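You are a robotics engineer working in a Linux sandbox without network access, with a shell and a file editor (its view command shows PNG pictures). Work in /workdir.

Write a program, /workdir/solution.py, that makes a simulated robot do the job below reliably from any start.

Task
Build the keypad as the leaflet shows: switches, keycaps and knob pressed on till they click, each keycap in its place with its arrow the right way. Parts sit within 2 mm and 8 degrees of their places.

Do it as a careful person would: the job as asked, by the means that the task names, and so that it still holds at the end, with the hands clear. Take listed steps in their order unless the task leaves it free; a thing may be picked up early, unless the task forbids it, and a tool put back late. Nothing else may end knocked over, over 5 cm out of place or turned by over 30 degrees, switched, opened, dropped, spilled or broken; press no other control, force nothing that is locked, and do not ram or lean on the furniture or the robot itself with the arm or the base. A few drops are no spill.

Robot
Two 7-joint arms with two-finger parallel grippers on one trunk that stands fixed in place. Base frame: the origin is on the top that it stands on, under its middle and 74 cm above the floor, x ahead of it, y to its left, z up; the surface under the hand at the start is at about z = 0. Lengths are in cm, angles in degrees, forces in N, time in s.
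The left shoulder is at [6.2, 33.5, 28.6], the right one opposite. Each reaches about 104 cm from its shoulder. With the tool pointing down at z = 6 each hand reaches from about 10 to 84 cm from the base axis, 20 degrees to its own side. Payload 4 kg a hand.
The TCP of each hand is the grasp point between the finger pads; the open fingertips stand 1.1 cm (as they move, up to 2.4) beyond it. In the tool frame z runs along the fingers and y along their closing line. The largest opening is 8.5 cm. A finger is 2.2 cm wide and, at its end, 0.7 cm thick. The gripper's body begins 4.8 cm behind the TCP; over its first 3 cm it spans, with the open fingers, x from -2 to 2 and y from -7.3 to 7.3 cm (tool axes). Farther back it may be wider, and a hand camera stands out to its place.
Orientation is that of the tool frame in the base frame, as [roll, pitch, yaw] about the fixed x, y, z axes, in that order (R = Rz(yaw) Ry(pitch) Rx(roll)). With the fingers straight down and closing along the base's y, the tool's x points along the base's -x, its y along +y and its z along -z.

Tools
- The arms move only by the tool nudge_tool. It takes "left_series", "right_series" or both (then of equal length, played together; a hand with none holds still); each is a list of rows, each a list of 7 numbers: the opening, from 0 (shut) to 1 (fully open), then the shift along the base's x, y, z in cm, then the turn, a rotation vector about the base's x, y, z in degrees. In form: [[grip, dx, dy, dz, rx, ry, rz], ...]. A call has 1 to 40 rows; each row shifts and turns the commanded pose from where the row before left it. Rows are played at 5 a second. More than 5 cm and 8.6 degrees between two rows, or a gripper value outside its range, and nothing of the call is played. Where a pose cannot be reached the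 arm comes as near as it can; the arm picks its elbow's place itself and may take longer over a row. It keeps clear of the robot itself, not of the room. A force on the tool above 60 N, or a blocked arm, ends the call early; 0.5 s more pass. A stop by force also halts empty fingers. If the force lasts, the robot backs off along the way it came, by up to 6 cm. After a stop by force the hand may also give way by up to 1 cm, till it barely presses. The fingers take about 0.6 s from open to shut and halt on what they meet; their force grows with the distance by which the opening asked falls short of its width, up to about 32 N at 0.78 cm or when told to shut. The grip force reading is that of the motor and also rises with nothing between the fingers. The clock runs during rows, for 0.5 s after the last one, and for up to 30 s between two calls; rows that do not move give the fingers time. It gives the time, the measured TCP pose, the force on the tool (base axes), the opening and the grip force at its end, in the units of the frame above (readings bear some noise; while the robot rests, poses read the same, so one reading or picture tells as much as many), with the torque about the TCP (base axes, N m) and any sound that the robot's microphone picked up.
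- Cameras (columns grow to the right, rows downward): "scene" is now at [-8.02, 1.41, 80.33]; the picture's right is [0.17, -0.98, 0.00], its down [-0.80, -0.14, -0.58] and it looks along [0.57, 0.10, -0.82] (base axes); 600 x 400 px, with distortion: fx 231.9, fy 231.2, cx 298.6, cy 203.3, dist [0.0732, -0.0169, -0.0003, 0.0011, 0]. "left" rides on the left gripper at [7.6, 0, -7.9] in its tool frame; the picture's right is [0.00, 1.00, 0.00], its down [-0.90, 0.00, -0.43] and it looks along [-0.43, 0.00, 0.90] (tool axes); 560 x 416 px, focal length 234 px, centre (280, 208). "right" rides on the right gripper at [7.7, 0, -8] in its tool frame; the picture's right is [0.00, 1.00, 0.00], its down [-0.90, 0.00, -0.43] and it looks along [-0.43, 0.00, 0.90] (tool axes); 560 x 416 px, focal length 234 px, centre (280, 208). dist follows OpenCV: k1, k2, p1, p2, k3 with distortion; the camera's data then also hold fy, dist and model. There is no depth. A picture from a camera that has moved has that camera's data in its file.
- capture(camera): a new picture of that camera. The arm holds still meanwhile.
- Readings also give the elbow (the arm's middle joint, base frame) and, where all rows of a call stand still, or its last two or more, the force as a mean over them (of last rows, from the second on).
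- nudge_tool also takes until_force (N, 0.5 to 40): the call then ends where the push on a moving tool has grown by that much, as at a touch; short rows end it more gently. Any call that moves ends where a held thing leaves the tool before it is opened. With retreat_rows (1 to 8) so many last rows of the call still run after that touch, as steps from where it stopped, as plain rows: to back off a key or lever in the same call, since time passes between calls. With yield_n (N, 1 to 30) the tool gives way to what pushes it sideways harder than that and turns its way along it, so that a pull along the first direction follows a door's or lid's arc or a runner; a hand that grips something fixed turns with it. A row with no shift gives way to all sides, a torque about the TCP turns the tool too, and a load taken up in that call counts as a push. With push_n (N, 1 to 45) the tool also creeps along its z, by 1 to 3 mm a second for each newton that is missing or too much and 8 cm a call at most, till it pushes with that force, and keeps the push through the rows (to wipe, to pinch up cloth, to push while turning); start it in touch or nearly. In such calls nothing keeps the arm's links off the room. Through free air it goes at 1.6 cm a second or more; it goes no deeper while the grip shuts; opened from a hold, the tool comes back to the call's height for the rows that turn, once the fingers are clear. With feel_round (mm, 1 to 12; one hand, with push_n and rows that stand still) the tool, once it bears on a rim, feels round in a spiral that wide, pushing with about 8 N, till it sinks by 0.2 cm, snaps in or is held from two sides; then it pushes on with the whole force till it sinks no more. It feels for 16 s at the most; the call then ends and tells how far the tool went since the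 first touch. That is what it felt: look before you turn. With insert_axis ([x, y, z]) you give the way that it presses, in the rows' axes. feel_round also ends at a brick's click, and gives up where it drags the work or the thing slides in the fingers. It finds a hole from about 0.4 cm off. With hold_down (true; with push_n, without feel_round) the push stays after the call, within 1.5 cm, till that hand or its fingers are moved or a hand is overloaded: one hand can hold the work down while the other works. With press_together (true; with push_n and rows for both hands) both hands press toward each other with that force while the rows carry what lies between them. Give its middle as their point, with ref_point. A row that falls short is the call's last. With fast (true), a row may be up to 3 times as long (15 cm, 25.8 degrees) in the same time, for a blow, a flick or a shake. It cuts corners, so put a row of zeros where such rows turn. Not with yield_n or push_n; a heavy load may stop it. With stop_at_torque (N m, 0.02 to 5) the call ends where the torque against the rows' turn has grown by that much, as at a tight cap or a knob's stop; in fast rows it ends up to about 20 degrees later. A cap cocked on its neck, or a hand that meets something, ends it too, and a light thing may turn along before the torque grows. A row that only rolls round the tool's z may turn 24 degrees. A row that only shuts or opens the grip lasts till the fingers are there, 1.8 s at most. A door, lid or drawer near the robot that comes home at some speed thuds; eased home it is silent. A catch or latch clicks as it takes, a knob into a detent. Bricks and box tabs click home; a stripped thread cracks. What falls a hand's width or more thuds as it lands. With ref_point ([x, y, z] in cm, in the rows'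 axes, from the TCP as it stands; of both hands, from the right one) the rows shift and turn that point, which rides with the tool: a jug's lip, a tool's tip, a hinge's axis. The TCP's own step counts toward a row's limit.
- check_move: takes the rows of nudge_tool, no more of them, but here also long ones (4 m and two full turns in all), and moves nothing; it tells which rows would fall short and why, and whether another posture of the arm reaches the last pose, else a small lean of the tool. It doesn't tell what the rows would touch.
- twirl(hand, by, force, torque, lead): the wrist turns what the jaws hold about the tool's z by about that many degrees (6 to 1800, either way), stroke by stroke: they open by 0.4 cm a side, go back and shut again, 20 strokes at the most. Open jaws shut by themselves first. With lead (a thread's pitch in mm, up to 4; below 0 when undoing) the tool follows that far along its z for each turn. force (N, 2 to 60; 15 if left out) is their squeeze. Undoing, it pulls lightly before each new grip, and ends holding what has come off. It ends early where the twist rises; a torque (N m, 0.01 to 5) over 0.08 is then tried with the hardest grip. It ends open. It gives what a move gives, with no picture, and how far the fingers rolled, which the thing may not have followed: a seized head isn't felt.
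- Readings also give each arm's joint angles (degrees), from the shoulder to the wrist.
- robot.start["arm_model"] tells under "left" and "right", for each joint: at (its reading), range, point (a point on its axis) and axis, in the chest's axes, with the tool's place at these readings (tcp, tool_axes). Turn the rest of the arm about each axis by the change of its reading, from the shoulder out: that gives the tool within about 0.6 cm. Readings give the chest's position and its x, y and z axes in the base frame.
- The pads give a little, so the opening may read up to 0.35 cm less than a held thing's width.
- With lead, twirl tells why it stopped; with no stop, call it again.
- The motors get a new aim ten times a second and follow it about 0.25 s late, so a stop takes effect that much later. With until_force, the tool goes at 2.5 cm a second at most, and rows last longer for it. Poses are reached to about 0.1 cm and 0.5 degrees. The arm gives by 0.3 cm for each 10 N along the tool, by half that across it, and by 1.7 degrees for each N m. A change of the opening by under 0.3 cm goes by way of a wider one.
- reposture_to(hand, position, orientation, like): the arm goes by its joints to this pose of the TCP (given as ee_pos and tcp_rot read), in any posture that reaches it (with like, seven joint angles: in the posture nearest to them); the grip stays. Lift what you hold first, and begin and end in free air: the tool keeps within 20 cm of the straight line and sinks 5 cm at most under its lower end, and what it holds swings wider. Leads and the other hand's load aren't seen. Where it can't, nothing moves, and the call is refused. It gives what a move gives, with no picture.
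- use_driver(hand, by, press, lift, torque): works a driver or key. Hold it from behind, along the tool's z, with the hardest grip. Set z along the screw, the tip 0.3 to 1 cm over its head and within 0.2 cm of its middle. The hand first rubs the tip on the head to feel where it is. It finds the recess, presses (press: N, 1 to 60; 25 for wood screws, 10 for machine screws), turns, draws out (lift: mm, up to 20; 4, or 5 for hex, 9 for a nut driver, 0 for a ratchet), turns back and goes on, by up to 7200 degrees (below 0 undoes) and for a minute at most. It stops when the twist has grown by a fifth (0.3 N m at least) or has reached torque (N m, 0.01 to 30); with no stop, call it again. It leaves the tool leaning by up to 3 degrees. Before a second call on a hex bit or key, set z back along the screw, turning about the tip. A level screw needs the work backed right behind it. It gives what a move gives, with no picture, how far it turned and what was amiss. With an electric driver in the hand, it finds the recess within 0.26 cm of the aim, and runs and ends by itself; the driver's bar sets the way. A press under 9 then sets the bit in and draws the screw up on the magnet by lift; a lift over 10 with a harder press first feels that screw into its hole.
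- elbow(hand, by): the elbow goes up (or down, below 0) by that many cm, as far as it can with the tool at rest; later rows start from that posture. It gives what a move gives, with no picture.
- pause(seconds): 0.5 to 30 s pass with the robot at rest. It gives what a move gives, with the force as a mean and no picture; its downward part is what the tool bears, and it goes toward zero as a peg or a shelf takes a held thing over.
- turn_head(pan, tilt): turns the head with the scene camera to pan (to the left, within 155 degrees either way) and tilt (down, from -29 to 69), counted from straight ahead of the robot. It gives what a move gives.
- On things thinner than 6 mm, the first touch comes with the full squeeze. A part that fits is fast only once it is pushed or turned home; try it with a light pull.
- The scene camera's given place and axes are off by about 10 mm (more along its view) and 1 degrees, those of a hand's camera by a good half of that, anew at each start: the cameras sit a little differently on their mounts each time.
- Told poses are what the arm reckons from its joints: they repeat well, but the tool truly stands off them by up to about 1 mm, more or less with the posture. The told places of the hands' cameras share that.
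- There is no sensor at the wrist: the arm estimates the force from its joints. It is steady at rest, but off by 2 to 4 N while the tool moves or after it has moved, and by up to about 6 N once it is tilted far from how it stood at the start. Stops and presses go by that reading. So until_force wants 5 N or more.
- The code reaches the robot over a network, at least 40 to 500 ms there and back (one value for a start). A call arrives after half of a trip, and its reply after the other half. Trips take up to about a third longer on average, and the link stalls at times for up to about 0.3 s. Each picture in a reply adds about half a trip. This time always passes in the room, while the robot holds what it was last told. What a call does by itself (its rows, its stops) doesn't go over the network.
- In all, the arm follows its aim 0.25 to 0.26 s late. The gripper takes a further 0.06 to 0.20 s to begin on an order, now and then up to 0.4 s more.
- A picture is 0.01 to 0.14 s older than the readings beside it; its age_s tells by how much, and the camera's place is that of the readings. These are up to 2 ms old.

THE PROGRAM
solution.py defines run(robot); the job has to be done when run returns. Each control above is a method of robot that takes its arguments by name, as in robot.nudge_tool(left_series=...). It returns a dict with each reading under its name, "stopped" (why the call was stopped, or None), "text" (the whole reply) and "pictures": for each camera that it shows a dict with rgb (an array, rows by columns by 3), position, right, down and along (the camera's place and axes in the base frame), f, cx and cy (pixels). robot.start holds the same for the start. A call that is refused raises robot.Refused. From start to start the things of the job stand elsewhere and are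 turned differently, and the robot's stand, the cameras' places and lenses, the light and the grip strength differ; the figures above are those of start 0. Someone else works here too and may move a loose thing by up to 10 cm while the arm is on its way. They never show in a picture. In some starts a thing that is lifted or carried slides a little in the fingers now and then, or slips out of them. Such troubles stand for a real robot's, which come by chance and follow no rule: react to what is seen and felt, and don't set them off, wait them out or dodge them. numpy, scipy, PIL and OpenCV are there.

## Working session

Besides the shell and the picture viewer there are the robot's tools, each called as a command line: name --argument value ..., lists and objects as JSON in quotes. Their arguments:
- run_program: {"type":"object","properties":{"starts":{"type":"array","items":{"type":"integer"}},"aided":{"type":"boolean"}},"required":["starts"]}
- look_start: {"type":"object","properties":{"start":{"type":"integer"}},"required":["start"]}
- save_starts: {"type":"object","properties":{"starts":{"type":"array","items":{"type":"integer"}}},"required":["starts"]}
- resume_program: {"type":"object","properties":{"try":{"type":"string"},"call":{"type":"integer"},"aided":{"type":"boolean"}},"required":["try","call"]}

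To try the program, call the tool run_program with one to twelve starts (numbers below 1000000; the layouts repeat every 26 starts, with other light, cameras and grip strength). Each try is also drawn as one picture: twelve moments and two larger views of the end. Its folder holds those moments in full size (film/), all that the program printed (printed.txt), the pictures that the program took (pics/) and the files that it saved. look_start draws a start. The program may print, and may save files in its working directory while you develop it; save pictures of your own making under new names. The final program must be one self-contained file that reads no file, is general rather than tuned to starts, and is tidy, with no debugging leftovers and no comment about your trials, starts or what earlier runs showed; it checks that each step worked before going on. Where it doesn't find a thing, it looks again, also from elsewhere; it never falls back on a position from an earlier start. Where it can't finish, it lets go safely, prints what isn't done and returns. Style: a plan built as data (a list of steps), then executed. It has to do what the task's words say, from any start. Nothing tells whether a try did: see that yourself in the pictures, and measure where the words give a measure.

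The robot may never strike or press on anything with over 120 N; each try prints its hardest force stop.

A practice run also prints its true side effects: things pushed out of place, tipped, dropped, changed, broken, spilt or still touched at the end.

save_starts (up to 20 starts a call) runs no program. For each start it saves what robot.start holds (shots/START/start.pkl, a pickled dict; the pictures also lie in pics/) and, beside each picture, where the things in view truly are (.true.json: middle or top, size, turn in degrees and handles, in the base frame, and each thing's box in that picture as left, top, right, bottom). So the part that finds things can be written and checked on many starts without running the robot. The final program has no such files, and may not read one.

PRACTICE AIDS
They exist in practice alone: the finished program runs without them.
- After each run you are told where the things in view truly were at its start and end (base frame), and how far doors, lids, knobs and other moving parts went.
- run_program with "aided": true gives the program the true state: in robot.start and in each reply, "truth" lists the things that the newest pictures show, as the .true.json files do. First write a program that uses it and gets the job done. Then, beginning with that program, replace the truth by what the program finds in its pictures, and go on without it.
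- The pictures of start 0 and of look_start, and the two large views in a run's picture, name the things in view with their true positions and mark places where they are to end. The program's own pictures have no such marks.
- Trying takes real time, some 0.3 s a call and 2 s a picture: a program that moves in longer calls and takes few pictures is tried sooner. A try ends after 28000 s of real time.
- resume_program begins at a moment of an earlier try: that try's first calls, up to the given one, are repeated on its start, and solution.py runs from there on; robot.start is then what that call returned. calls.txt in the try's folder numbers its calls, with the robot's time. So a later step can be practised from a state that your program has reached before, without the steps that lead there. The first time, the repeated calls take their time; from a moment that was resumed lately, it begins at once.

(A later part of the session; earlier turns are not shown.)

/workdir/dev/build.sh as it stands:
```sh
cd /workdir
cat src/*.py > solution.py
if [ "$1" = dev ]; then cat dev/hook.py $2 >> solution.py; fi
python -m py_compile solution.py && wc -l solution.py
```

run_program --starts '[104,105,106,107,108,109,110,111,112,113,114,115]' --aided false

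```text
start 104: the program ran to its end; ended at 976 s after 541 calls; force stops 0; side effects: none; picture: runs/021_start104/film.png
truly, at the start (base frame, cm): keypad case middle [59.0, -15.3, 1.9], turned -121.0 degrees; key switch middle [73.1, -22.3, 1.0], turned -100.0 degrees; blue keycap middle [18.9, 7.5, 0.6], turned -123.0 degrees; key switch middle [68.5, -20.3, 1.0], turned 149.0 degrees; green keycap middle [46.8, 8.3, 0.6], turned -130.0 degrees; key switch middle [60.2, -25.8, 1.8], turned 135.0 degrees; orange keycap middle [12.8, 20.0, 0.6], turned 40.0 degrees; key switch middle [65.1, -45.7, 1.0], turned -104.0 degrees; purple keycap middle [27.0, 21.9, 0.6], turned 15.0 degrees; key switch middle [60.2, -31.8, 1.8], turned 135.0 degrees; teal keycap middle [33.9, 19.0, 0.6], turned -72.0 degrees; key switch middle [57.2, -28.8, 1.8], turned 135.0 degrees; red keycap middle [21.0, -3.2, 0.6], turned -23.0 degrees; copper knob middle [36.3, -3.0, 0.9], turned -74.0 degrees; leaflet middle [33.7, -29.9, 13.3], turned 142.0 degrees
truly, at the end (base frame, cm): keypad case middle [59.0, -15.3, 1.9], turned -121.0 degrees; blue keycap middle [63.4, -7.8, 3.2], turned -120.0 degrees; key switch middle [58.4, -16.4, 2.4], turned -30.0 degrees; green keycap middle [62.2, -10.0, 3.2], turned -121.0 degrees; key switch middle [60.9, -12.1, 2.4], turned -120.0 degrees; orange keycap middle [60.9, -12.1, 3.2], turned -120.0 degrees; purple keycap middle [59.6, -14.3, 3.2], turned -120.0 degrees; key switch middle [63.4, -7.8, 2.4], turned -30.0 degrees; teal keycap middle [58.4, -16.4, 3.2], turned -120.0 degrees; key switch middle [62.2, -10.0, 2.4], turned 60.0 degrees; red keycap middle [57.1, -18.6, 3.2], turned -120.0 degrees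; copper knob middle [55.0, -22.1, 3.4], turned -14.0 degrees
The keypad is built.

start 105: the program ran to its end; ended at 1155 s after 651 calls; force stops 0; side effects: none; picture: runs/021_start105/film.png
truly, at the start (base frame, cm): keypad case middle [21.9, 9.2, 1.9], turned -19.0 degrees; key switch middle [20.7, 44.2, 1.8], turned -90.0 degrees; blue keycap middle [29.3, -19.4, 0.6], turned -63.0 degrees; key switch middle [20.7, 40.0, 1.8], turned -90.0 degrees; green keycap middle [22.3, -2.2, 0.6], turned -121.0 degrees; key switch middle [34.5, 22.3, 1.0], turned -148.0 degrees; orange keycap middle [29.3, -30.4, 0.6], turned -2.0 degrees; key switch middle [29.7, 45.1, 0.8], turned -165.0 degrees; purple keycap middle [16.4, -23.6, 0.6], turned -175.0 degrees; key switch middle [25.8, 30.4, 1.0], turned 139.0 degrees; teal keycap middle [16.0, -15.4, 0.6], turned -72.0 degrees; key switch middle [21.1, 27.0, 1.0], turned -43.0 degrees; red keycap middle [29.4, -14.5, 0.6], turned -44.0 degrees; copper knob middle [30.5, -0.8, 0.9], turned 5.0 degrees; leaflet middle [51.8, 10.3, 13.3], turned -101.0 degrees; red pencil middle [59.3, 79.8, 8.0], turned 179.0 degrees
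truly, at the end (base frame, cm): keypad case middle [21.9, 9.2, 1.9], turned -19.0 degrees; blue keycap middle [13.7, 12.1, 3.2], turned -21.0 degrees; green keycap middle [16.0, 11.2, 3.2], turned -19.0 degrees; orange keycap middle [18.4, 10.4, 3.2], turned -20.0 degrees; purple keycap middle [20.7, 9.6, 3.2], turned -20.0 degrees; teal keycap middle [23.1, 8.8, 3.2], turned -20.0 degrees; red keycap middle [25.4, 7.9, 3.2], turned -21.0 degrees; copper knob middle [29.3, 6.6, 3.4], turned -136.0 degrees
The keypad is built.

start 106: the program ran to its end; ended at 1565 s after 949 calls; force stops 0; side effects: none; picture: runs/021_start106/film.png
truly, at the start (base frame, cm): keypad case middle [45.7, 5.4, 1.9], turned 1.0 degrees; key switch middle [22.7, -25.0, 1.0], turned 132.0 degrees; blue keycap middle [66.7, 16.9, 0.6], turned 58.0 degrees; key switch middle [25.6, -11.1, 1.0], turned 79.0 degrees; green keycap middle [64.1, 2.7, 0.6], turned 115.0 degrees; key switch middle [42.8, -18.2, 1.0], turned -137.0 degrees; orange keycap middle [58.1, 31.7, 0.6], turned 66.0 degrees; key switch middle [17.0, -35.6, 1.0], turned -116.0 degrees; purple keycap middle [73.9, 26.2, 0.6], turned 111.0 degrees; key switch middle [16.9, -14.7, 0.8], turned 93.0 degrees; teal keycap middle [65.0, 21.6, 0.6], turned 87.0 degrees; key switch middle [36.4, -10.5, 1.0], turned -42.0 degrees; red keycap middle [55.7, 25.5, 0.6], turned -6.0 degrees; copper knob middle [58.2, 17.1, 0.9], turned -88.0 degrees; leaflet middle [30.6, 27.4, 13.3], turned 41.0 degrees
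truly, at the end (base frame, cm): keypad case middle [45.7, 5.3, 1.9], turned 0.0 degrees; blue keycap middle [37.0, 5.2, 3.2], turned 1.0 degrees; green keycap middle [39.5, 5.2, 3.2], turned 0.0 degrees; orange keycap middle [42.0, 5.2, 3.2], turned 0.0 degrees; purple keycap middle [44.5, 5.2, 3.2], turned 0.0 degrees; teal keycap middle [47.0, 5.3, 3.2], turned -2.0 degrees; red keycap middle [49.5, 5.3, 3.2], turned 0.0 degrees; copper knob middle [53.6, 5.3, 3.4], turned 32.0 degrees
truly, parts that move: desk lamp switch slides from 0 (shut) to 2 (open) mm: -0 at the start, -0 to -0 on the way, -0 at the end
switch into hole 3: the switch has slid in the fingers
switch into hole 3: the switch has slid in the fingers
switch into hole 6: the switch is no longer as it was
The keypad is built.

start 107: the program ran to its end; ended at 225 s after 109 calls; force stops 0; side effects: none; picture: runs/021_start107/film.png
truly, at the start (base frame, cm): keypad case middle [54.2, -20.6, 1.9], turned 125.0 degrees; key switch middle [19.1, -7.5, 1.0], turned 71.0 degrees; blue keycap middle [77.8, -4.6, 0.6], turned -123.0 degrees; key switch middle [25.0, -14.3, 1.8], turned 0.0 degrees; green keycap middle [69.6, -23.9, 0.6], turned -160.0 degrees; key switch middle [44.4, -3.1, 1.0], turned -87.0 degrees; orange keycap middle [89.2, -12.9, 0.6], turned 152.0 degrees; key switch middle [12.2, -3.7, 1.0], turned 71.0 degrees; purple keycap middle [89.4, -8.1, 0.6], turned 68.0 degrees; key switch middle [27.2, 11.0, 1.0], turned 33.0 degrees; teal keycap middle [75.8, -25.8, 0.6], turned -57.0 degrees; key switch middle [37.2, -9.4, 1.0], turned -145.0 degrees; red keycap middle [60.8, -5.9, 0.6], turned -133.0 degrees; copper knob middle [69.2, -17.0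, 0.9], turned -122.0 degrees; leaflet middle [54.9, 14.2, 13.3], turned -4.0 degrees
truly, at the end (base frame, cm): keypad case middle [54.2, -20.6, 1.9], turned 125.0 degrees; key switch middle [19.1, -7.5, 1.0], turned 71.0 degrees; blue keycap middle [77.8, -4.6, 0.6], turned -123.0 degrees; key switch middle [25.0, -14.3, 1.8], turned 0.0 degrees; green keycap middle [69.6, -23.9, 0.6], turned -160.0 degrees; key switch middle [44.4, -3.1, 1.0], turned -87.0 degrees; orange keycap middle [89.2, -12.9, 0.6], turned 152.0 degrees; key switch middle [12.2, -3.7, 1.0], turned 71.0 degrees; purple keycap middle [89.4, -8.1, 0.6], turned 68.0 degrees; key switch middle [27.2, 11.0, 1.0], turned 33.0 degrees; teal keycap middle [75.8, -25.8, 0.6], turned -57.0 degrees; key switch middle [37.2, -9.4, 1.0], turned -145.0 degrees; red keycap middle [60.8, -5.9, 0.6], turned -133.0 degrees; copper knob middle [69.2, -17.0, 0.9], turned -122.0 degrees
calibrate the right camera: the views of the case do not agree
calibrate the right camera: the views of the case do not agree
calibrate the right camera: the views of the case do not agree
calibrate the right camera: the views of the case do not agree
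calibrate the right camera: the views of the case do not agree
calibrate the right camera: the views of the case do not agree
calibrate the right camera: the views of the case do not agree
calibrate the right camera: the views of the case do not agree
Not done: calibrate the right camera; measure the leaflet and the tray; switch into hole 1; switch into hole 2; switch into hole 3; switch into hole 4; switch into hole 5; switch into hole 6; blue keycap onto switch 1; green keycap onto switch 2; orange keycap onto switch 3; purple keycap onto switch 4; teal keycap onto switch 5; red keycap onto switch 6; knob onto the shaft; check the keypad; clear the hands

start 108: the program ran to its end; ended at 1633 s after 805 calls; force stops 0; side effects: none; picture: runs/021_start108/film.png
truly, at the start (base frame, cm): keypad case middle [40.6, 13.6, 1.9], turned 30.0 degrees; key switch middle [66.4, -10.7, 1.0], turned 100.0 degrees; blue keycap middle [15.5, 23.7, 0.6], turned -87.0 degrees; key switch middle [56.1, -14.6, 1.8], turned 135.0 degrees; green keycap middle [20.4, 19.2, 0.6], turned -4.0 degrees; key switch middle [55.5, -1.3, 1.0], turned -11.0 degrees; orange keycap middle [10.0, 20.5, 0.6], turned -108.0 degrees; key switch middle [56.1, -20.6, 1.8], turned 135.0 degrees; purple keycap middle [27.5, 35.7, 0.6], turned -69.0 degrees; key switch middle [53.1, -17.6, 1.8], turned 135.0 degrees; teal keycap middle [31.8, 26.0, 0.6], turned 95.0 degrees; key switch middle [45.7, -18.1, 1.0], turned -61.0 degrees; red keycap middle [11.5, 3.6, 0.6], turned 115.0 degrees; copper knob middle [25.9, 13.5, 0.9], turned 0.0 degrees; leaflet middle [26.9, -19.8, 13.3], turned 137.0 degrees
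truly, at the end (base frame, cm): keypad case middle [40.6, 13.6, 1.9], turned 30.0 degrees; key switch middle [43.9, 15.5, 2.4], turned -150.0 degrees; blue keycap middle [33.0, 9.3, 3.2], turned 29.0 degrees; green keycap middle [35.2, 10.5, 3.2], turned 30.0 degrees; orange keycap middle [37.4, 11.8, 3.2], turned 30.0 degrees; purple keycap middle [39.5, 13.0, 3.2], turned 30.0 degrees; teal keycap middle [41.7, 14.2, 3.2], turned 30.0 degrees; copper knob middle [25.9, 13.5, 0.9], turned 0.0 degrees
truly, parts that move: desk lamp switch slides from 0 (shut) to 2 (open) mm: -0 at the start, -0 to -0 on the way, -0 at the end
red keycap onto switch 6: the fingers did not close on the red keycap
red keycap onto switch 6: no red keycap was found
red keycap onto switch 6: no red keycap was found
red keycap onto switch 6: no red keycap was found
red keycap onto switch 6: no red keycap was found
red keycap onto switch 6: no red keycap was found
red keycap onto switch 6: no red keycap was found
red keycap onto switch 6: no red keycap was found
Not done: red keycap onto switch 6; knob onto the shaft; check the keypad; clear the hands

start 109: the program ran to its end; ended at 1330 s after 744 calls; force stops 0; side effects: none; picture: runs/021_start109/film.png
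truly, at the start (base frame, cm): keypad case middle [54.6, -5.0, 1.9], turned -31.0 degrees; key switch middle [44.3, -39.2, 1.8], turned 90.0 degrees; blue keycap middle [38.1, 26.1, 0.6], turned -28.0 degrees; key switch middle [44.0, -25.2, 0.8], turned -64.0 degrees; green keycap middle [53.1, 22.8, 0.6], turned 132.0 degrees; key switch middle [47.8, -17.4, 1.0], turned -111.0 degrees; orange keycap middle [32.1, 24.2, 0.6], turned -106.0 degrees; key switch middle [29.4, -28.3, 1.0], turned -118.0 degrees; purple keycap middle [41.7, 37.1, 0.6], turned 138.0 degrees; key switch middle [36.3, -33.5, 0.8], turned 165.0 degrees; teal keycap middle [43.3, 14.5, 0.6], turned -102.0 degrees; key switch middle [38.5, -25.6, 1.0], turned -65.0 degrees; red keycap middle [36.9, 10.2, 0.6], turned 39.0 degrees; copper knob middle [49.3, 6.7, 0.9], turned -25.0 degrees; leaflet middle [18.4, -1.7, 13.3], turned 95.0 degrees
truly, at the end (base frame, cm): keypad case middle [54.6, -5.0, 1.9], turned -31.0 degrees; blue keycap middle [47.1, -0.5, 3.2], turned -31.0 degrees; green keycap middle [49.3, -1.8, 3.2], turned -33.0 degrees; orange keycap middle [51.4, -3.1, 3.2], turned -31.0 degrees; purple keycap middle [53.6, -4.4, 3.2], turned -31.0 degrees; teal keycap middle [55.7, -5.7, 3.2], turned -30.0 degrees; red keycap middle [57.9, -6.9, 3.2], turned -32.0 degrees; copper knob middle [61.4, -9.1, 3.4], turned -121.0 degrees
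switch into hole 1: the switch has slid in the fingers
The keypad is built.

start 110: the program ran to its end; ended at 1056 s after 580 calls; force stops 0; side effects: none; picture: runs/021_start110/film.png
truly, at the start (base frame, cm): keypad case middle [31.6, -5.9, 1.9], turned 1.0 degrees; key switch middle [36.6, -25.2, 1.0], turned -105.0 degrees; blue keycap middle [67.1, 23.3, 0.6], turned 136.0 degrees; key switch middle [38.2, -28.7, 1.0], turned 52.0 degrees; green keycap middle [47.8, 12.5, 0.6], turned 2.0 degrees; key switch middle [39.2, -18.1, 1.0], turned 0.0 degrees; orange keycap middle [65.8, 34.9, 0.6], turned 3.0 degrees; key switch middle [8.1, -21.9, 1.0], turned -19.0 degrees; purple keycap middle [73.0, 13.0, 0.6], turned -123.0 degrees; key switch middle [17.8, -17.7, 1.8], turned 45.0 degrees; teal keycap middle [68.5, 5.7, 0.6], turned 82.0 degrees; key switch middle [20.7, -14.8, 1.8], turned 45.0 degrees; red keycap middle [55.4, 11.5, 0.6], turned -75.0 degrees; copper knob middle [49.2, 6.7, 0.9], turned -24.0 degrees; leaflet middle [32.5, 27.0, 13.3], turned 48.0 degrees
truly, at the end (base frame, cm): keypad case middle [31.6, -5.9, 1.9], turned 1.0 degrees; blue keycap middle [22.9, -6.0, 3.2], turned 2.0 degrees; green keycap middle [25.4, -6.0, 3.2], turned 1.0 degrees; orange keycap middle [27.9, -5.9, 3.2], turned 1.0 degrees; purple keycap middle [30.4, -5.9, 3.2], turned 2.0 degrees; teal keycap middle [32.9, -5.8, 3.2], turned 1.0 degrees; red keycap middle [35.4, -5.8, 3.2], turned 2.0 degrees; copper knob middle [39.5, -5.7, 3.4], turned -144.0 degrees
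The keypad is built.

start 111: the program ran to its end; ended at 2099 s after 1106 calls; force stops 0; side effects: none; picture: runs/021_start111/film.png
truly, at the start (base frame, cm): keypad case middle [43.4, -13.9, 1.9], turned 102.0 degrees; key switch middle [44.5, -47.0, 1.0], turned 10.0 degrees; blue keycap middle [31.6, 23.6, 0.6], turned -60.0 degrees; key switch middle [44.3, -35.0, 1.8], turned 90.0 degrees; green keycap middle [31.0, 3.3, 0.6], turned 8.0 degrees; key switch middle [44.3, -30.8, 1.8], turned 90.0 degrees; orange keycap middle [24.0, 28.0, 0.6], turned -98.0 degrees; key switch middle [29.4, -44.3, 1.0], turned -139.0 degrees; purple keycap middle [29.2, 28.0, 0.6], turned -51.0 degrees; key switch middle [24.4, -29.3, 1.0], turned 101.0 degrees; teal keycap middle [36.0, 26.8, 0.6], turned 21.0 degrees; key switch middle [34.1, -28.8, 1.0], turned -101.0 degrees; red keycap middle [48.4, 23.7, 0.6], turned 71.0 degrees; copper knob middle [49.1, 4.7, 0.9], turned 79.0 degrees; leaflet middle [17.7, 1.3, 13.3], turned 89.0 degrees
truly, at the end (base frame, cm): keypad case middle [43.5, -13.9, 1.9], turned 102.0 degrees; key switch middle [43.7, -15.0, 2.4], turned -168.0 degrees; blue keycap middle [45.3, -22.4, 3.2], turned 102.0 degrees; green keycap middle [44.7, -19.9, 3.2], turned 102.0 degrees; orange keycap middle [44.2, -17.5, 3.2], turned 106.0 degrees; key switch middle [43.2, -12.6, 2.4], turned 12.0 degrees; purple keycap middle [31.3, 10.6, 0.6], turned 0.0 degrees; key switch middle [42.7, -10.1, 2.4], turned 101.0 degrees; teal keycap middle [36.0, 26.8, 0.6], turned 21.0 degrees; red keycap middle [48.4, 23.7, 0.6], turned 71.0 degrees; copper knob middle [49.1, 4.7, 0.9], turned 79.0 degrees
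truly, parts that move: desk lamp switch slides from 0 (shut) to 2 (open) mm: -0 at the start, -0 to -0 on the way, -0 at the end
purple keycap onto switch 4: stopped (right hand): the held thing left the tool; the commanded pose is now the measured one
purple keycap onto switch 4: no purple keycap was found
purple keycap onto switch 4: no purple keycap was found
purple keycap onto switch 4: no purple keycap was found
purple keycap onto switch 4: no purple keycap was found
purple keycap onto switch 4: no purple keycap was found
purple keycap onto switch 4: no purple keycap was found
purple keycap onto switch 4: no purple keycap was found
Not done: purple keycap onto switch 4; teal keycap onto switch 5; red keycap onto switch 6; knob onto the shaft; check the keypad; clear the hands

start 112: the program ran to its end; ended at 1326 s after 758 calls; force stops 0; side effects: none; picture: runs/021_start112/film.png
truly, at the start (base frame, cm): keypad case middle [50.9, 3.8, 1.9], turned -75.0 degrees; key switch middle [56.7, -20.7, 1.0], turned -25.0 degrees; blue keycap middle [37.5, 23.7, 0.6], turned 93.0 degrees; key switch middle [58.1, -15.0, 1.0], turned -84.0 degrees; green keycap middle [41.9, 17.9, 0.6], turned 171.0 degrees; key switch middle [52.3, -16.5, 1.0], turned -69.0 degrees; orange keycap middle [31.5, 27.9, 0.6], turned -170.0 degrees; key switch middle [40.1, -29.2, 1.8], turned 90.0 degrees; purple keycap middle [51.6, 50.1, 0.6], turned -19.0 degrees; key switch middle [40.1, -25.0, 1.8], turned 90.0 degrees; teal keycap middle [51.9, 36.3, 0.6], turned 75.0 degrees; key switch middle [39.8, -3.8, 1.0], turned 178.0 degrees; red keycap middle [32.2, 20.1, 0.6], turned 85.0 degrees; copper knob middle [47.8, 22.3, 0.9], turned -151.0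 degrees; leaflet middle [16.5, 3.5, 13.3], turned 92.0 degrees
truly, at the end (base frame, cm): keypad case middle [50.9, 3.8, 1.9], turned -76.0 degrees; blue keycap middle [48.8, 12.2, 3.2], turned -75.0 degrees; green keycap middle [49.4, 9.8, 3.2], turned -75.0 degrees; orange keycap middle [50.0, 7.3, 3.2], turned -76.0 degrees; purple keycap middle [50.6, 4.9, 3.2], turned -75.0 degrees; teal keycap middle [51.3, 2.5, 3.2], turned -75.0 degrees; red keycap middle [51.9, 0.1, 3.2], turned -76.0 degrees; copper knob middle [52.9, -3.9, 3.4], turned 44.0 degrees
switch into hole 1: the switch has slid in the fingers
switch into hole 2: the switch has slid in the fingers
switch into hole 3: the switch has slid in the fingers
switch into hole 6: stopped (right hand): the held thing left the tool; the commanded pose is now the measured one
The keypad is built.

start 113: the program ran to its end; ended at 1410 s after 714 calls; force stops 0; side effects: none; picture: runs/021_start113/film.png
truly, at the start (base frame, cm): keypad case middle [15.1, 3.3, 1.9], turned -113.0 degrees; key switch middle [17.8, 34.8, 1.0], turned 143.0 degrees; blue keycap middle [27.8, -28.3, 0.6], turned 33.0 degrees; key switch middle [20.7, 30.0, 1.8], turned -90.0 degrees; green keycap middle [28.6, -15.4, 0.6], turned 112.0 degrees; key switch middle [20.7, 25.8, 1.8], turned -90.0 degrees; orange keycap middle [18.6, -27.6, 0.6], turned 114.0 degrees; key switch middle [30.8, 36.0, 1.0], turned -65.0 degrees; purple keycap middle [29.4, -41.9, 0.6], turned -147.0 degrees; key switch middle [30.1, 30.0, 1.0], turned -19.0 degrees; teal keycap middle [23.7, -34.0, 0.6], turned 121.0 degrees; key switch middle [24.9, 25.8, 1.8], turned -90.0 degrees; red keycap middle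 [29.0, -23.9, 0.6], turned -97.0 degrees; copper knob middle [15.5, -14.4, 0.9], turned 81.0 degrees; leaflet middle [48.4, -11.2, 13.3], turned -104.0 degrees
truly, at the end (base frame, cm): keypad case middle [15.1, 3.3, 1.9], turned -113.0 degrees; blue keycap middle [18.5, 11.3, 3.2], turned -113.0 degrees; green keycap middle [17.5, 9.0, 3.2], turned -113.0 degrees; orange keycap middle [16.6, 6.7, 3.2], turned -113.0 degrees; purple keycap middle [15.6, 4.4, 3.2], turned -113.0 degrees; teal keycap middle [14.6, 2.1, 3.2], turned -113.0 degrees; red keycap middle [13.6, -0.2, 3.2], turned -114.0 degrees; copper knob middle [12.0, -4.0, 3.4], turned -123.0 degrees
The keypad is built.

start 114: the program ran to its end; ended at 1855 s after 849 calls; force stops 0; side effects: none; picture: runs/021_start114/film.png
truly, at the start (base frame, cm): keypad case middle [39.8, 1.7, 1.9], turned 146.0 degrees; key switch middle [71.2, -15.4, 1.0], turned -45.0 degrees; blue keycap middle [9.3, 10.9, 0.6], turned 34.0 degrees; key switch middle [58.3, -8.0, 1.0], turned 26.0 degrees; green keycap middle [38.6, 16.8, 0.6], turned -38.0 degrees; key switch middle [50.2, -17.7, 1.0], turned 115.0 degrees; orange keycap middle [12.5, 13.6, 0.6], turned -104.0 degrees; key switch middle [60.0, -34.3, 1.0], turned 162.0 degrees; purple keycap middle [26.0, 16.3, 0.6], turned -81.0 degrees; key switch middle [52.0, -34.5, 1.0], turned 40.0 degrees; teal keycap middle [22.7, 19.8, 0.6], turned -61.0 degrees; key switch middle [54.7, -23.3, 1.0], turned 18.0 degrees; red keycap middle [20.3, 9.0, 0.6], turned 19.0 degrees; copper knob middle [29.9, -0.6, 0.9], turned -27.0 degrees; leaflet middle [26.5, -22.7, 13.3], turned 148.0 degrees
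truly, at the end (base frame, cm): keypad case middle [39.8, 1.7, 1.9], turned 146.0 degrees; key switch middle [36.7, 3.8, 2.4], turned 147.0 degrees; blue keycap middle [47.1, -3.1, 3.2], turned 147.0 degrees; key switch middle [42.9, -0.4, 2.4], turned -123.0 degrees; green keycap middle [47.6, -12.4, 0.6], turned 57.0 degrees; key switch middle [45.0, -1.8, 2.4], turned -34.0 degrees; orange keycap middle [12.5, 13.6, 0.6], turned -104.0 degrees; key switch middle [38.7, 2.4, 2.4], turned 147.0 degrees; purple keycap middle [26.0, 16.3, 0.6], turned -81.0 degrees; key switch middle [40.8, 1.0, 2.4], turned -124.0 degrees; teal keycap middle [22.7, 19.8, 0.6], turned -61.0 degrees; red keycap middle [20.3, 9.0, 0.6], turned 19.0 degrees; copper knob middle [29.9, -0.6, 0.9], turned -27.0 degrees
green keycap onto switch 2: stopped (right hand): the held thing left the tool; the commanded pose is now the measured one
green keycap onto switch 2: the green keycap is no longer as it was
green keycap onto switch 2: the green keycap is no longer as it was
green keycap onto switch 2: the green keycap will not stand
green keycap onto switch 2: the green keycap is no longer as it was
green keycap onto switch 2: the green keycap is no longer as it was
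green keycap onto switch 2: stopped (right hand): the held thing left the tool; the commanded pose is now the measured one
green keycap onto switch 2: no green keycap was found
Not done: green keycap onto switch 2; orange keycap onto switch 3; purple keycap onto switch 4; teal keycap onto switch 5; red keycap onto switch 6; knob onto the shaft; check the keypad; clear the hands

start 115: the program ran to its end; ended at 1056 s after 613 calls; force stops 0; side effects: none; picture: runs/021_start115/film.png
truly, at the start (base frame, cm): keypad case middle [44.8, -1.6, 1.9], turned 114.0 degrees; key switch middle [75.5, -11.9, 1.0], turned 116.0 degrees; blue keycap middle [23.2, 21.2, 0.6], turned 4.0 degrees; key switch middle [63.1, -21.7, 1.8], turned 135.0 degrees; green keycap middle [24.8, 5.2, 0.6], turned -101.0 degrees; key switch middle [59.3, -12.6, 1.0], turned -122.0 degrees; orange keycap middle [17.3, 14.1, 0.6], turned 22.0 degrees; key switch middle [69.0, -29.5, 1.0], turned 71.0 degrees; purple keycap middle [28.0, 36.3, 0.6], turned 137.0 degrees; key switch middle [51.3, -27.9, 1.0], turned 113.0 degrees; teal keycap middle [17.0, 21.7, 0.6], turned 139.0 degrees; key switch middle [50.0, -23.1, 1.0], turned 34.0 degrees; red keycap middle [20.8, 10.1, 0.6], turned -17.0 degrees; copper knob middle [50.1, 12.6, 0.9], turned -66.0 degrees; leaflet middle [29.0, -27.2, 13.3], turned 140.0 degrees
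truly, at the end (base frame, cm): keypad case middle [44.8, -1.5, 1.9], turned 114.0 degrees; blue keycap middle [48.4, -9.5, 3.2], turned 113.0 degrees; green keycap middle [47.3, -7.2, 3.2], turned 113.0 degrees; orange keycap middle [46.3, -4.9, 3.2], turned 114.0 degrees; purple keycap middle [45.3, -2.6, 3.2], turned 113.0 degrees; teal keycap middle [44.3, -0.4, 3.2], turned 113.0 degrees; red keycap middle [43.2, 1.9, 3.2], turned 113.0 degrees; copper knob middle [41.6, 5.7, 3.4], turned -135.0 degrees
orange keycap onto switch 3: the orange keycap has slid in the fingers
knob onto the shaft: stopped (right hand): the held thing left the tool; the commanded pose is now the measured one
The keypad is built.
```

```bash
cd /workdir; ls runs/021_start107/pics | head -70; cat dev/log.py; cat dev/resume.py; cat dev/grid.py; cat dev/e2.py
```

```text
000_left.json
000_left.png
000_right.json
000_right.png
000_scene.json
000_scene.png
002_left.json
002_left.png
004_right.json
004_right.png
014_left.json
014_left.png
015_right.json
015_right.png
017_scene.json
017_scene.png
025_left.json
025_left.png
029_left.json
029_left.png
033_left.json
033_left.png
037_left.json
037_left.png
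041_left.json
041_left.png
054_right.json
054_right.png
058_right.json
058_right.png
062_right.json
062_right.png
065_right.json
065_right.png
069_right.json
069_right.png
073_right.json
073_right.png
076_right.json
076_right.png
080_right.json
080_right.png
083_right.json
083_right.png
087_right.json
087_right.png
090_right.json
090_right.png
094_right.json
094_right.png
097_right.json
097_right.png
101_right.json
101_right.png
104_right.json
104_right.png
107_right.json
107_right.png
111_right.json
111_right.png
114_right.json
114_right.png
118_right.json
118_right.png
122_right.json
122_right.png
125_right.json
125_right.png
129_right.json
129_right.png
exec(open('/workdir/dev/off.py').read())
KN={k.name:k for k in KINDS}
class Run:
    def __init__(s,d):
        s.d=d if d.startswith('/') else glob.glob(f'/workdir/runs/{d}')[0]; s.caps=pickle.load(open(s.d+'/caps.pkl','rb')); s.start=int(s.d.split('start')[1]); s.body=Body(Fake(s.start))
    def view(s,n):
        c=s.caps[n]; pic=dict(c['picture'],rgb=cv2.imread(f'{s.d}/v{n:03d}.png')[...,::-1].copy()); s.body.reading=c['reading']
        v=View(c['camera'],pic,c['mounts'],s.body.hulls(c['camera'])); v.truth=c['truth']; v.c=c; v.number=n
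        v.tool=None if c['camera']=='scene' else s.body.pose(c['camera'])
        return v
    def scout(s,n):
        c=s.caps[n]; s.body.reading=c['reading']; sc=Scout(s.body); sc.mounts=c['mounts']; sc.doubt=0.9
        for k in ('case','tray','leaflet','table'): setattr(sc,k,c[k])
        sc.seated=[(KN[k],x) for k,x in c['seated']]; sc.parts=[Part(KN[k],p,q) for k,p,q in c['parts']]
        return sc
def crop(v,p,r=45,k=2,t=''):
    u=v.project(p); im=cv2.getRectSubPix(v.rgb,(2*r,2*r),tuple(map(float,np.round(u)+.5))); im=cv2.resize(im,None,fx=k,fy=k,interpolation=cv2.INTER_CUBIC)
    cv2.putText(im,str(t),(2,12),0,0.45,(255,255,0)); return im
# python dev/resume.py rundir capnumber expfile -> solution.py with the state of that capture restored as builder()
import sys,pickle,base64,zlib,os
d,n,exp=sys.argv[1:4]; c=pickle.load(open(f'/workdir/runs/{d}/caps.pkl','rb'))[int(n)]
st=pickle.load(open(f"/workdir/shots/{int(d.split('start')[1])%26}/start.pkl",'rb'))
c=dict(c,arm_model=st['arm_model']); c.pop('truth')
open('/workdir/dev/exp_state.py','w').write(f'''
import base64,zlib
_S=_pk.loads(zlib.decompress(base64.b64decode({base64.b64encode(zlib.compress(pickle.dumps(c)))!r})))
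def builder(robot):
    robot.start={{**_S['reading'],**robot.start,'arm_model':_S['arm_model']}}
    b=Builder(robot); sc=b.scout; KN={{k.name:k for k in KINDS}}; sc.mounts.update(_S['mounts']); sc.doubt=0.9
    for k in ('case','tray','leaflet','table'): setattr(sc,k,_S[k])
    sc.seated=[(KN[k],x) for k,x in _S['seated']]; sc.parts=[Part(KN[k],p,q) for k,p,q in _S['parts']]; sc.focus=sc.case[:3,3]
    for h in HANDS: b.body.grip[h]=b.body.opening(h) if b.body.reading[h+'_grasp_force']<5 else 0
    _N[0]=_S['call']; b.hand=_S['camera']
    return b
'''+open(exp).read())
os.system('sh /workdir/dev/build.sh dev dev/exp_state.py'); print('resume at call',c['call'])
import sys,cv2,numpy as np,glob
# grid.py out cols scale rot files...
out,cols,sc,rot=sys.argv[1],int(sys.argv[2]),float(sys.argv[3]),int(sys.argv[4])
ims=[]
for f in sys.argv[5:]:
    im=cv2.imread(f)
    if rot: im=im[::-1,::-1]
    im=cv2.resize(im,(int(560*sc),int(416*sc)),interpolation=cv2.INTER_CUBIC if sc>1 else cv2.INTER_AREA)
    cv2.putText(im,f.split('/')[-1][:-4],(3,14),0,0.5,(0,255,255),1)
    ims.append(im)
while len(ims)%cols: ims.append(ims[0]*0)
cv2.imwrite(out,np.vstack([np.hstack(ims[i:i+cols]) for i in range(0,len(ims),cols)]))
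def run(robot):
    b=builder(robot); sc=b.scout; sc.focus=np.array([9.3,11,1.])
    _B[0].body.reading=dict(_B[0].body.reading)
    print(perform(b,Step('blue',b.mount,(KEYCAPS[0],HOLES[0,0]),3)))
```

View /workdir/runs/021_start111/film.png

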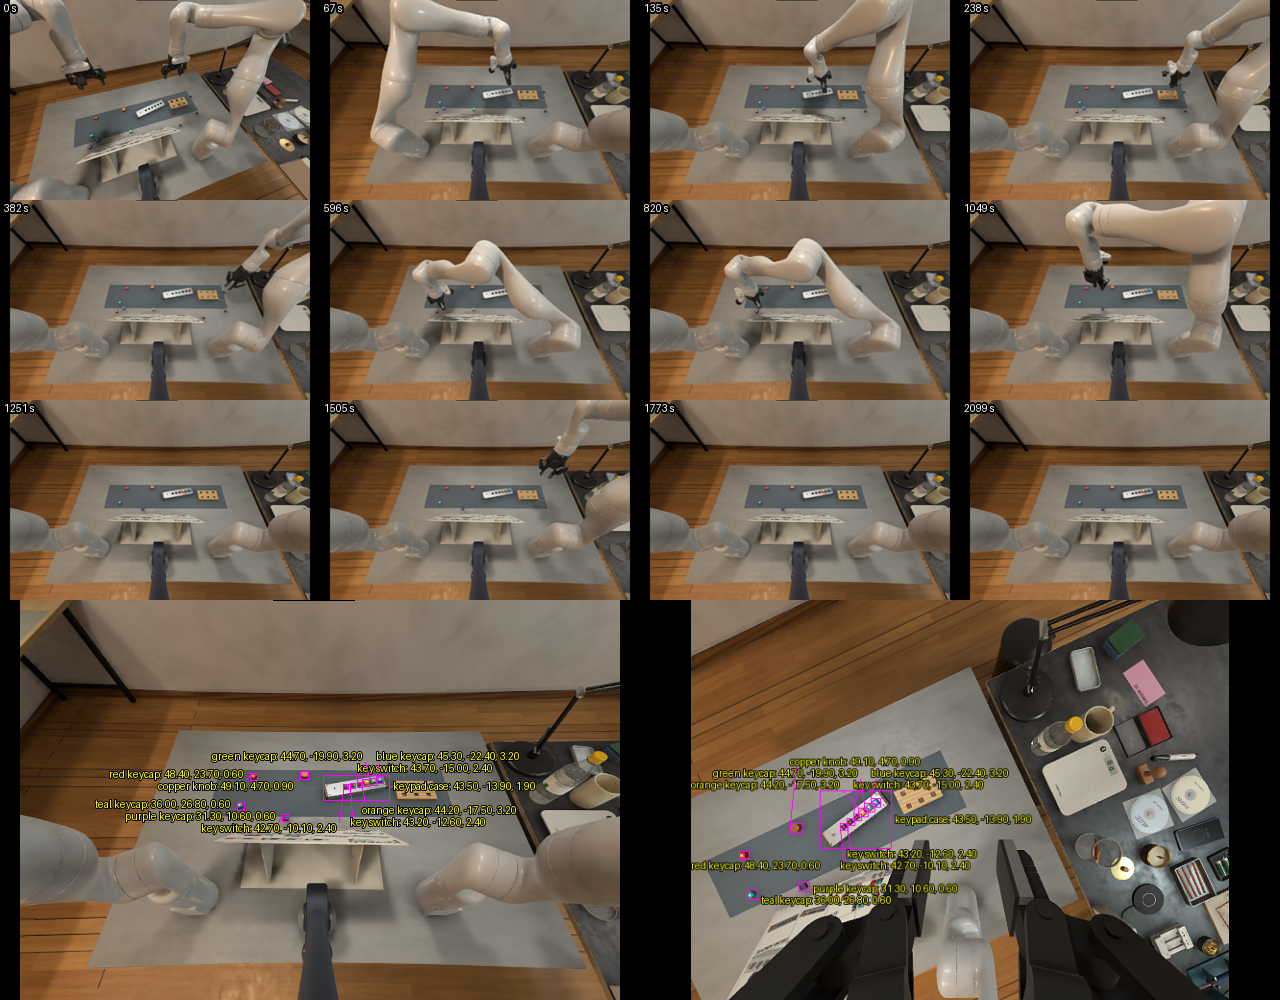

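```bash
cd /workdir && cat dev/off.py | head -40; cat runs/021_start107/pics/054_right.json; echo; python dev/grid.py /tmp/g.png 4 0.7 0 $(ls runs/021_start107/pics/*_right.png | sed -n 4,15p); awk '$2>1000 && $2<1330' runs/021_start111/calls.txt | awk '{printf "%s:%s:%s ", $1,$2,substr($4,1,3)}'; ls runs/021_start111/pics/*.png | wc -l
```

```text
import glob,pickle,sys,time
for f in sorted(glob.glob('/workdir/src/*.py')): exec(compile(open(f).read(),f,'exec'))
np.set_printoptions(precision=3,suppress=True,linewidth=170)
cv2.setNumThreads(1)
RUNS={int(d.split('start')[1]):d for d in glob.glob('/workdir/runs/01[123]_start*')}
def nomounts(): return {c:np.eye(4) for c in ('left','right','scene')}
BODIES={}
class Fake:
    def __init__(s,n): s.start=pickle.load(open(f'/workdir/shots/{n%26}/start.pkl','rb'))
def body_of(f):
    n=int(f.split('start')[1].split('/')[0])
    if n not in BODIES: BODIES[n]=Body(Fake(n))
    return BODIES[n]
def load(f,mounts):
    r,l=pickle.load(open(f,'rb')); cam=list(r['pictures'])[0]
    b=body_of(f); b.reading=l; v=View(cam,r['pictures'][cam],mounts,b.hulls(cam)); v.tool=None if cam=='scene' else b.pose(cam); v.truth=r.get('truth',[]); v.reading=l; v.file=f
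    return v
def views(s,tag,mounts): return [load(f,mounts) for f in sorted(glob.glob(f'{RUNS[s]}/cap*_{tag}.pkl'))]
def thing(v,name): return [x for x in v.truth if name in x['name']]
def tpose(x,z=0): return flat(x['centre'][0],x['centre'][1],x['yaw'],z)
def wrap(a,p=360): return (a+p/2)%p-p/2
def sheet(ims,cols,out='/workdir/dev/g.png',scale=1):
    h=max(i.shape[0] for i in ims); w=max(i.shape[1] for i in ims)
    ims=[np.pad(np.clip(i,0,255).astype(np.uint8),((0,h-i.shape[0]),(0,w-i.shape[1]),(0,0))) for i in ims]
    while len(ims)%cols: ims.append(ims[0]*0)
    im=np.vstack([np.hstack(ims[i:i+cols]) for i in range(0,len(ims),cols)])
    cv2.imwrite(out,cv2.resize(im[:,:,::-1],None,fx=scale,fy=scale,interpolation=cv2.INTER_CUBIC if scale>1 else cv2.INTER_AREA))
I4=np.eye(4)
import os
if os.path.exists('/workdir/dev/mounts.pkl'): MOUNTS=pickle.load(open('/workdir/dev/mounts.pkl','rb'))
def closeups(tag,name,starts=None):
    """(start, view, truth) with the thing nearest to the aim"""
    for s in starts or sorted(RUNS):
        for v in views(s,tag,MOUNTS[s]):
            c=thing(v,name)
            if not c: continue
            x=min(c,key=lambda x:length(v.project(x['centre'],v.told)-(280,165)))
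            if length(v.project(x['centre'],v.told)-(280,165))<12: yield s,v,x
import json
def leaflet_truth(s): return [x for x in json.load(open(f'/workdir/shots/{s%26}/pics/000_scene.true.json'))['things'] if 'leaflet' in x['name']]
{"position": [61.09, -22.51, 23.98], "right": [0.0005, -1.0, -0.0058], "down": [-0.9037, -0.0029, 0.4284], "along": [-0.4284, 0.0051, -0.9035], "f": 233.6, "cx": 280.0, "cy": 208.0, "age_s": 0.042}
511:1000.9:rep 512:1002.1:pau 513:1002.2:cap 514:1004.6:rep 515:1006.0:rep 516:1007.1:pau 517:1007.2:cap 518:1008.8:rep 519:1010.2:rep 520:1011.3:pau 521:1011.5:cap 522:1014.6:rep 523:1017.7:rep 524:1018.8:pau 525:1018.9:cap 526:1024.5:rep 527:1025.6:pau 528:1025.7:cap 529:1028.5:rep 530:1031.4:rep 531:1032.5:pau 532:1032.7:cap 533:1040.5:rep 534:1041.7:pau 535:1041.8:cap 536:1046.1:nud 537:1049.4:rep 538:1050.5:pau 539:1050.7:cap 540:1055.0:rep 541:1056.1:pau 542:1056.3:cap 543:1063.8:rep 544:1064.9:pau 545:1065.0:cap 546:1069.4:rep 547:1071.5:rep 548:1073.3:rep 549:1075.3:rep 550:1076.5:pau 551:1076.6:cap 552:1080.1:rep 553:1082.2:rep 554:1084.7:rep 555:1085.8:pau 556:1086.0:cap 557:1092.5:rep 558:1093.6:pau 559:1093.7:cap 560:1098.2:rep 561:1100.6:rep 562:1103.2:rep 563:1104.4:pau 564:1104.5:cap 565:1106.9:rep 566:1108.0:pau 567:1108.1:cap 568:1111.3:rep 569:1113.7:rep 570:1115.9:rep 571:1117.9:rep 572:1119.0:pau 573:1122.3:rep 574:1125.7:rep 575:1128.9:rep 576:1130.0:pau 577:1130.1:cap 578:1134.0:rep 579:1137.0:rep 580:1138.2:pau 581:1138.3:cap 582:1140.7:rep 583:1142.7:rep 584:1145.2:rep 585:1147.0:rep 586:1148.2:pau 587:1148.3:cap 588:1150.9:rep 589:1153.5:rep 590:1154.6:pau 591:1154.8:cap 592:1156.8:rep 593:1158.6:rep 594:1159.7:pau 595:1159.8:cap 596:1161.8:rep 597:1163.5:rep 598:1164.7:pau 599:1164.8:cap 600:1168.8:rep 601:1169.9:pau 602:1170.0:cap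 603:1172.2:rep 604:1173.8:rep 605:1175.6:rep 606:1177.2:rep 607:1179.7:rep 608:1180.8:pau 609:1181.0:cap 610:1182.7:rep 611:1184.1:rep 612:1185.3:pau 613:1185.4:cap 614:1187.8:rep 615:1189.9:rep 616:1191.0:pau 617:1191.2:cap 618:1193.6:rep 619:1194.7:pau 620:1194.9:cap 621:1197.1:rep 622:1198.3:pau 623:1198.4:cap 624:1200.7:rep 625:1202.5:rep 626:1203.7:pau 627:1203.8:cap 628:1211.7:rep 629:1212.9:pau 630:1213.0:cap 631:1219.5:nud 632:1222.9:rep 633:1224.0:pau 634:1224.1:cap 635:1228.5:rep 636:1229.6:pau 637:1229.7:cap 638:1237.3:rep 639:1238.4:pau 640:1238.5:cap 641:1243.7:rep 642:1245.6:rep 643:1247.5:rep 644:1249.5:rep 645:1250.7:pau 646:1250.8:cap 647:1254.5:rep 648:1256.6:rep 649:1259.0:rep 650:1260.2:pau 651:1260.3:cap 652:1266.8:rep 653:1268.0:pau 654:1268.1:cap 655:1272.6:rep 656:1275.0:rep 657:1277.6:rep 658:1278.8:pau 659:1278.9:cap 660:1281.3:rep 661:1282.4:pau 662:1282.5:cap 663:1285.8:rep 664:1288.2:rep 665:1290.5:rep 666:1292.6:rep 667:1293.8:pau 668:1297.1:rep 669:1300.4:rep 670:1303.6:rep 671:1304.7:pau 672:1304.8:cap 673:1308.8:rep 674:1311.8:rep 675:1312.9:pau 676:1313.1:cap 677:1315.4:rep 678:1317.4:rep 679:1319.5:rep 680:1321.1:rep 681:1322.2:pau 682:1322.4:cap 683:1324.4:rep 684:1326.2:rep 685:1327.3:pau 686:1327.4:cap 687:1329.5:rep 233
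```

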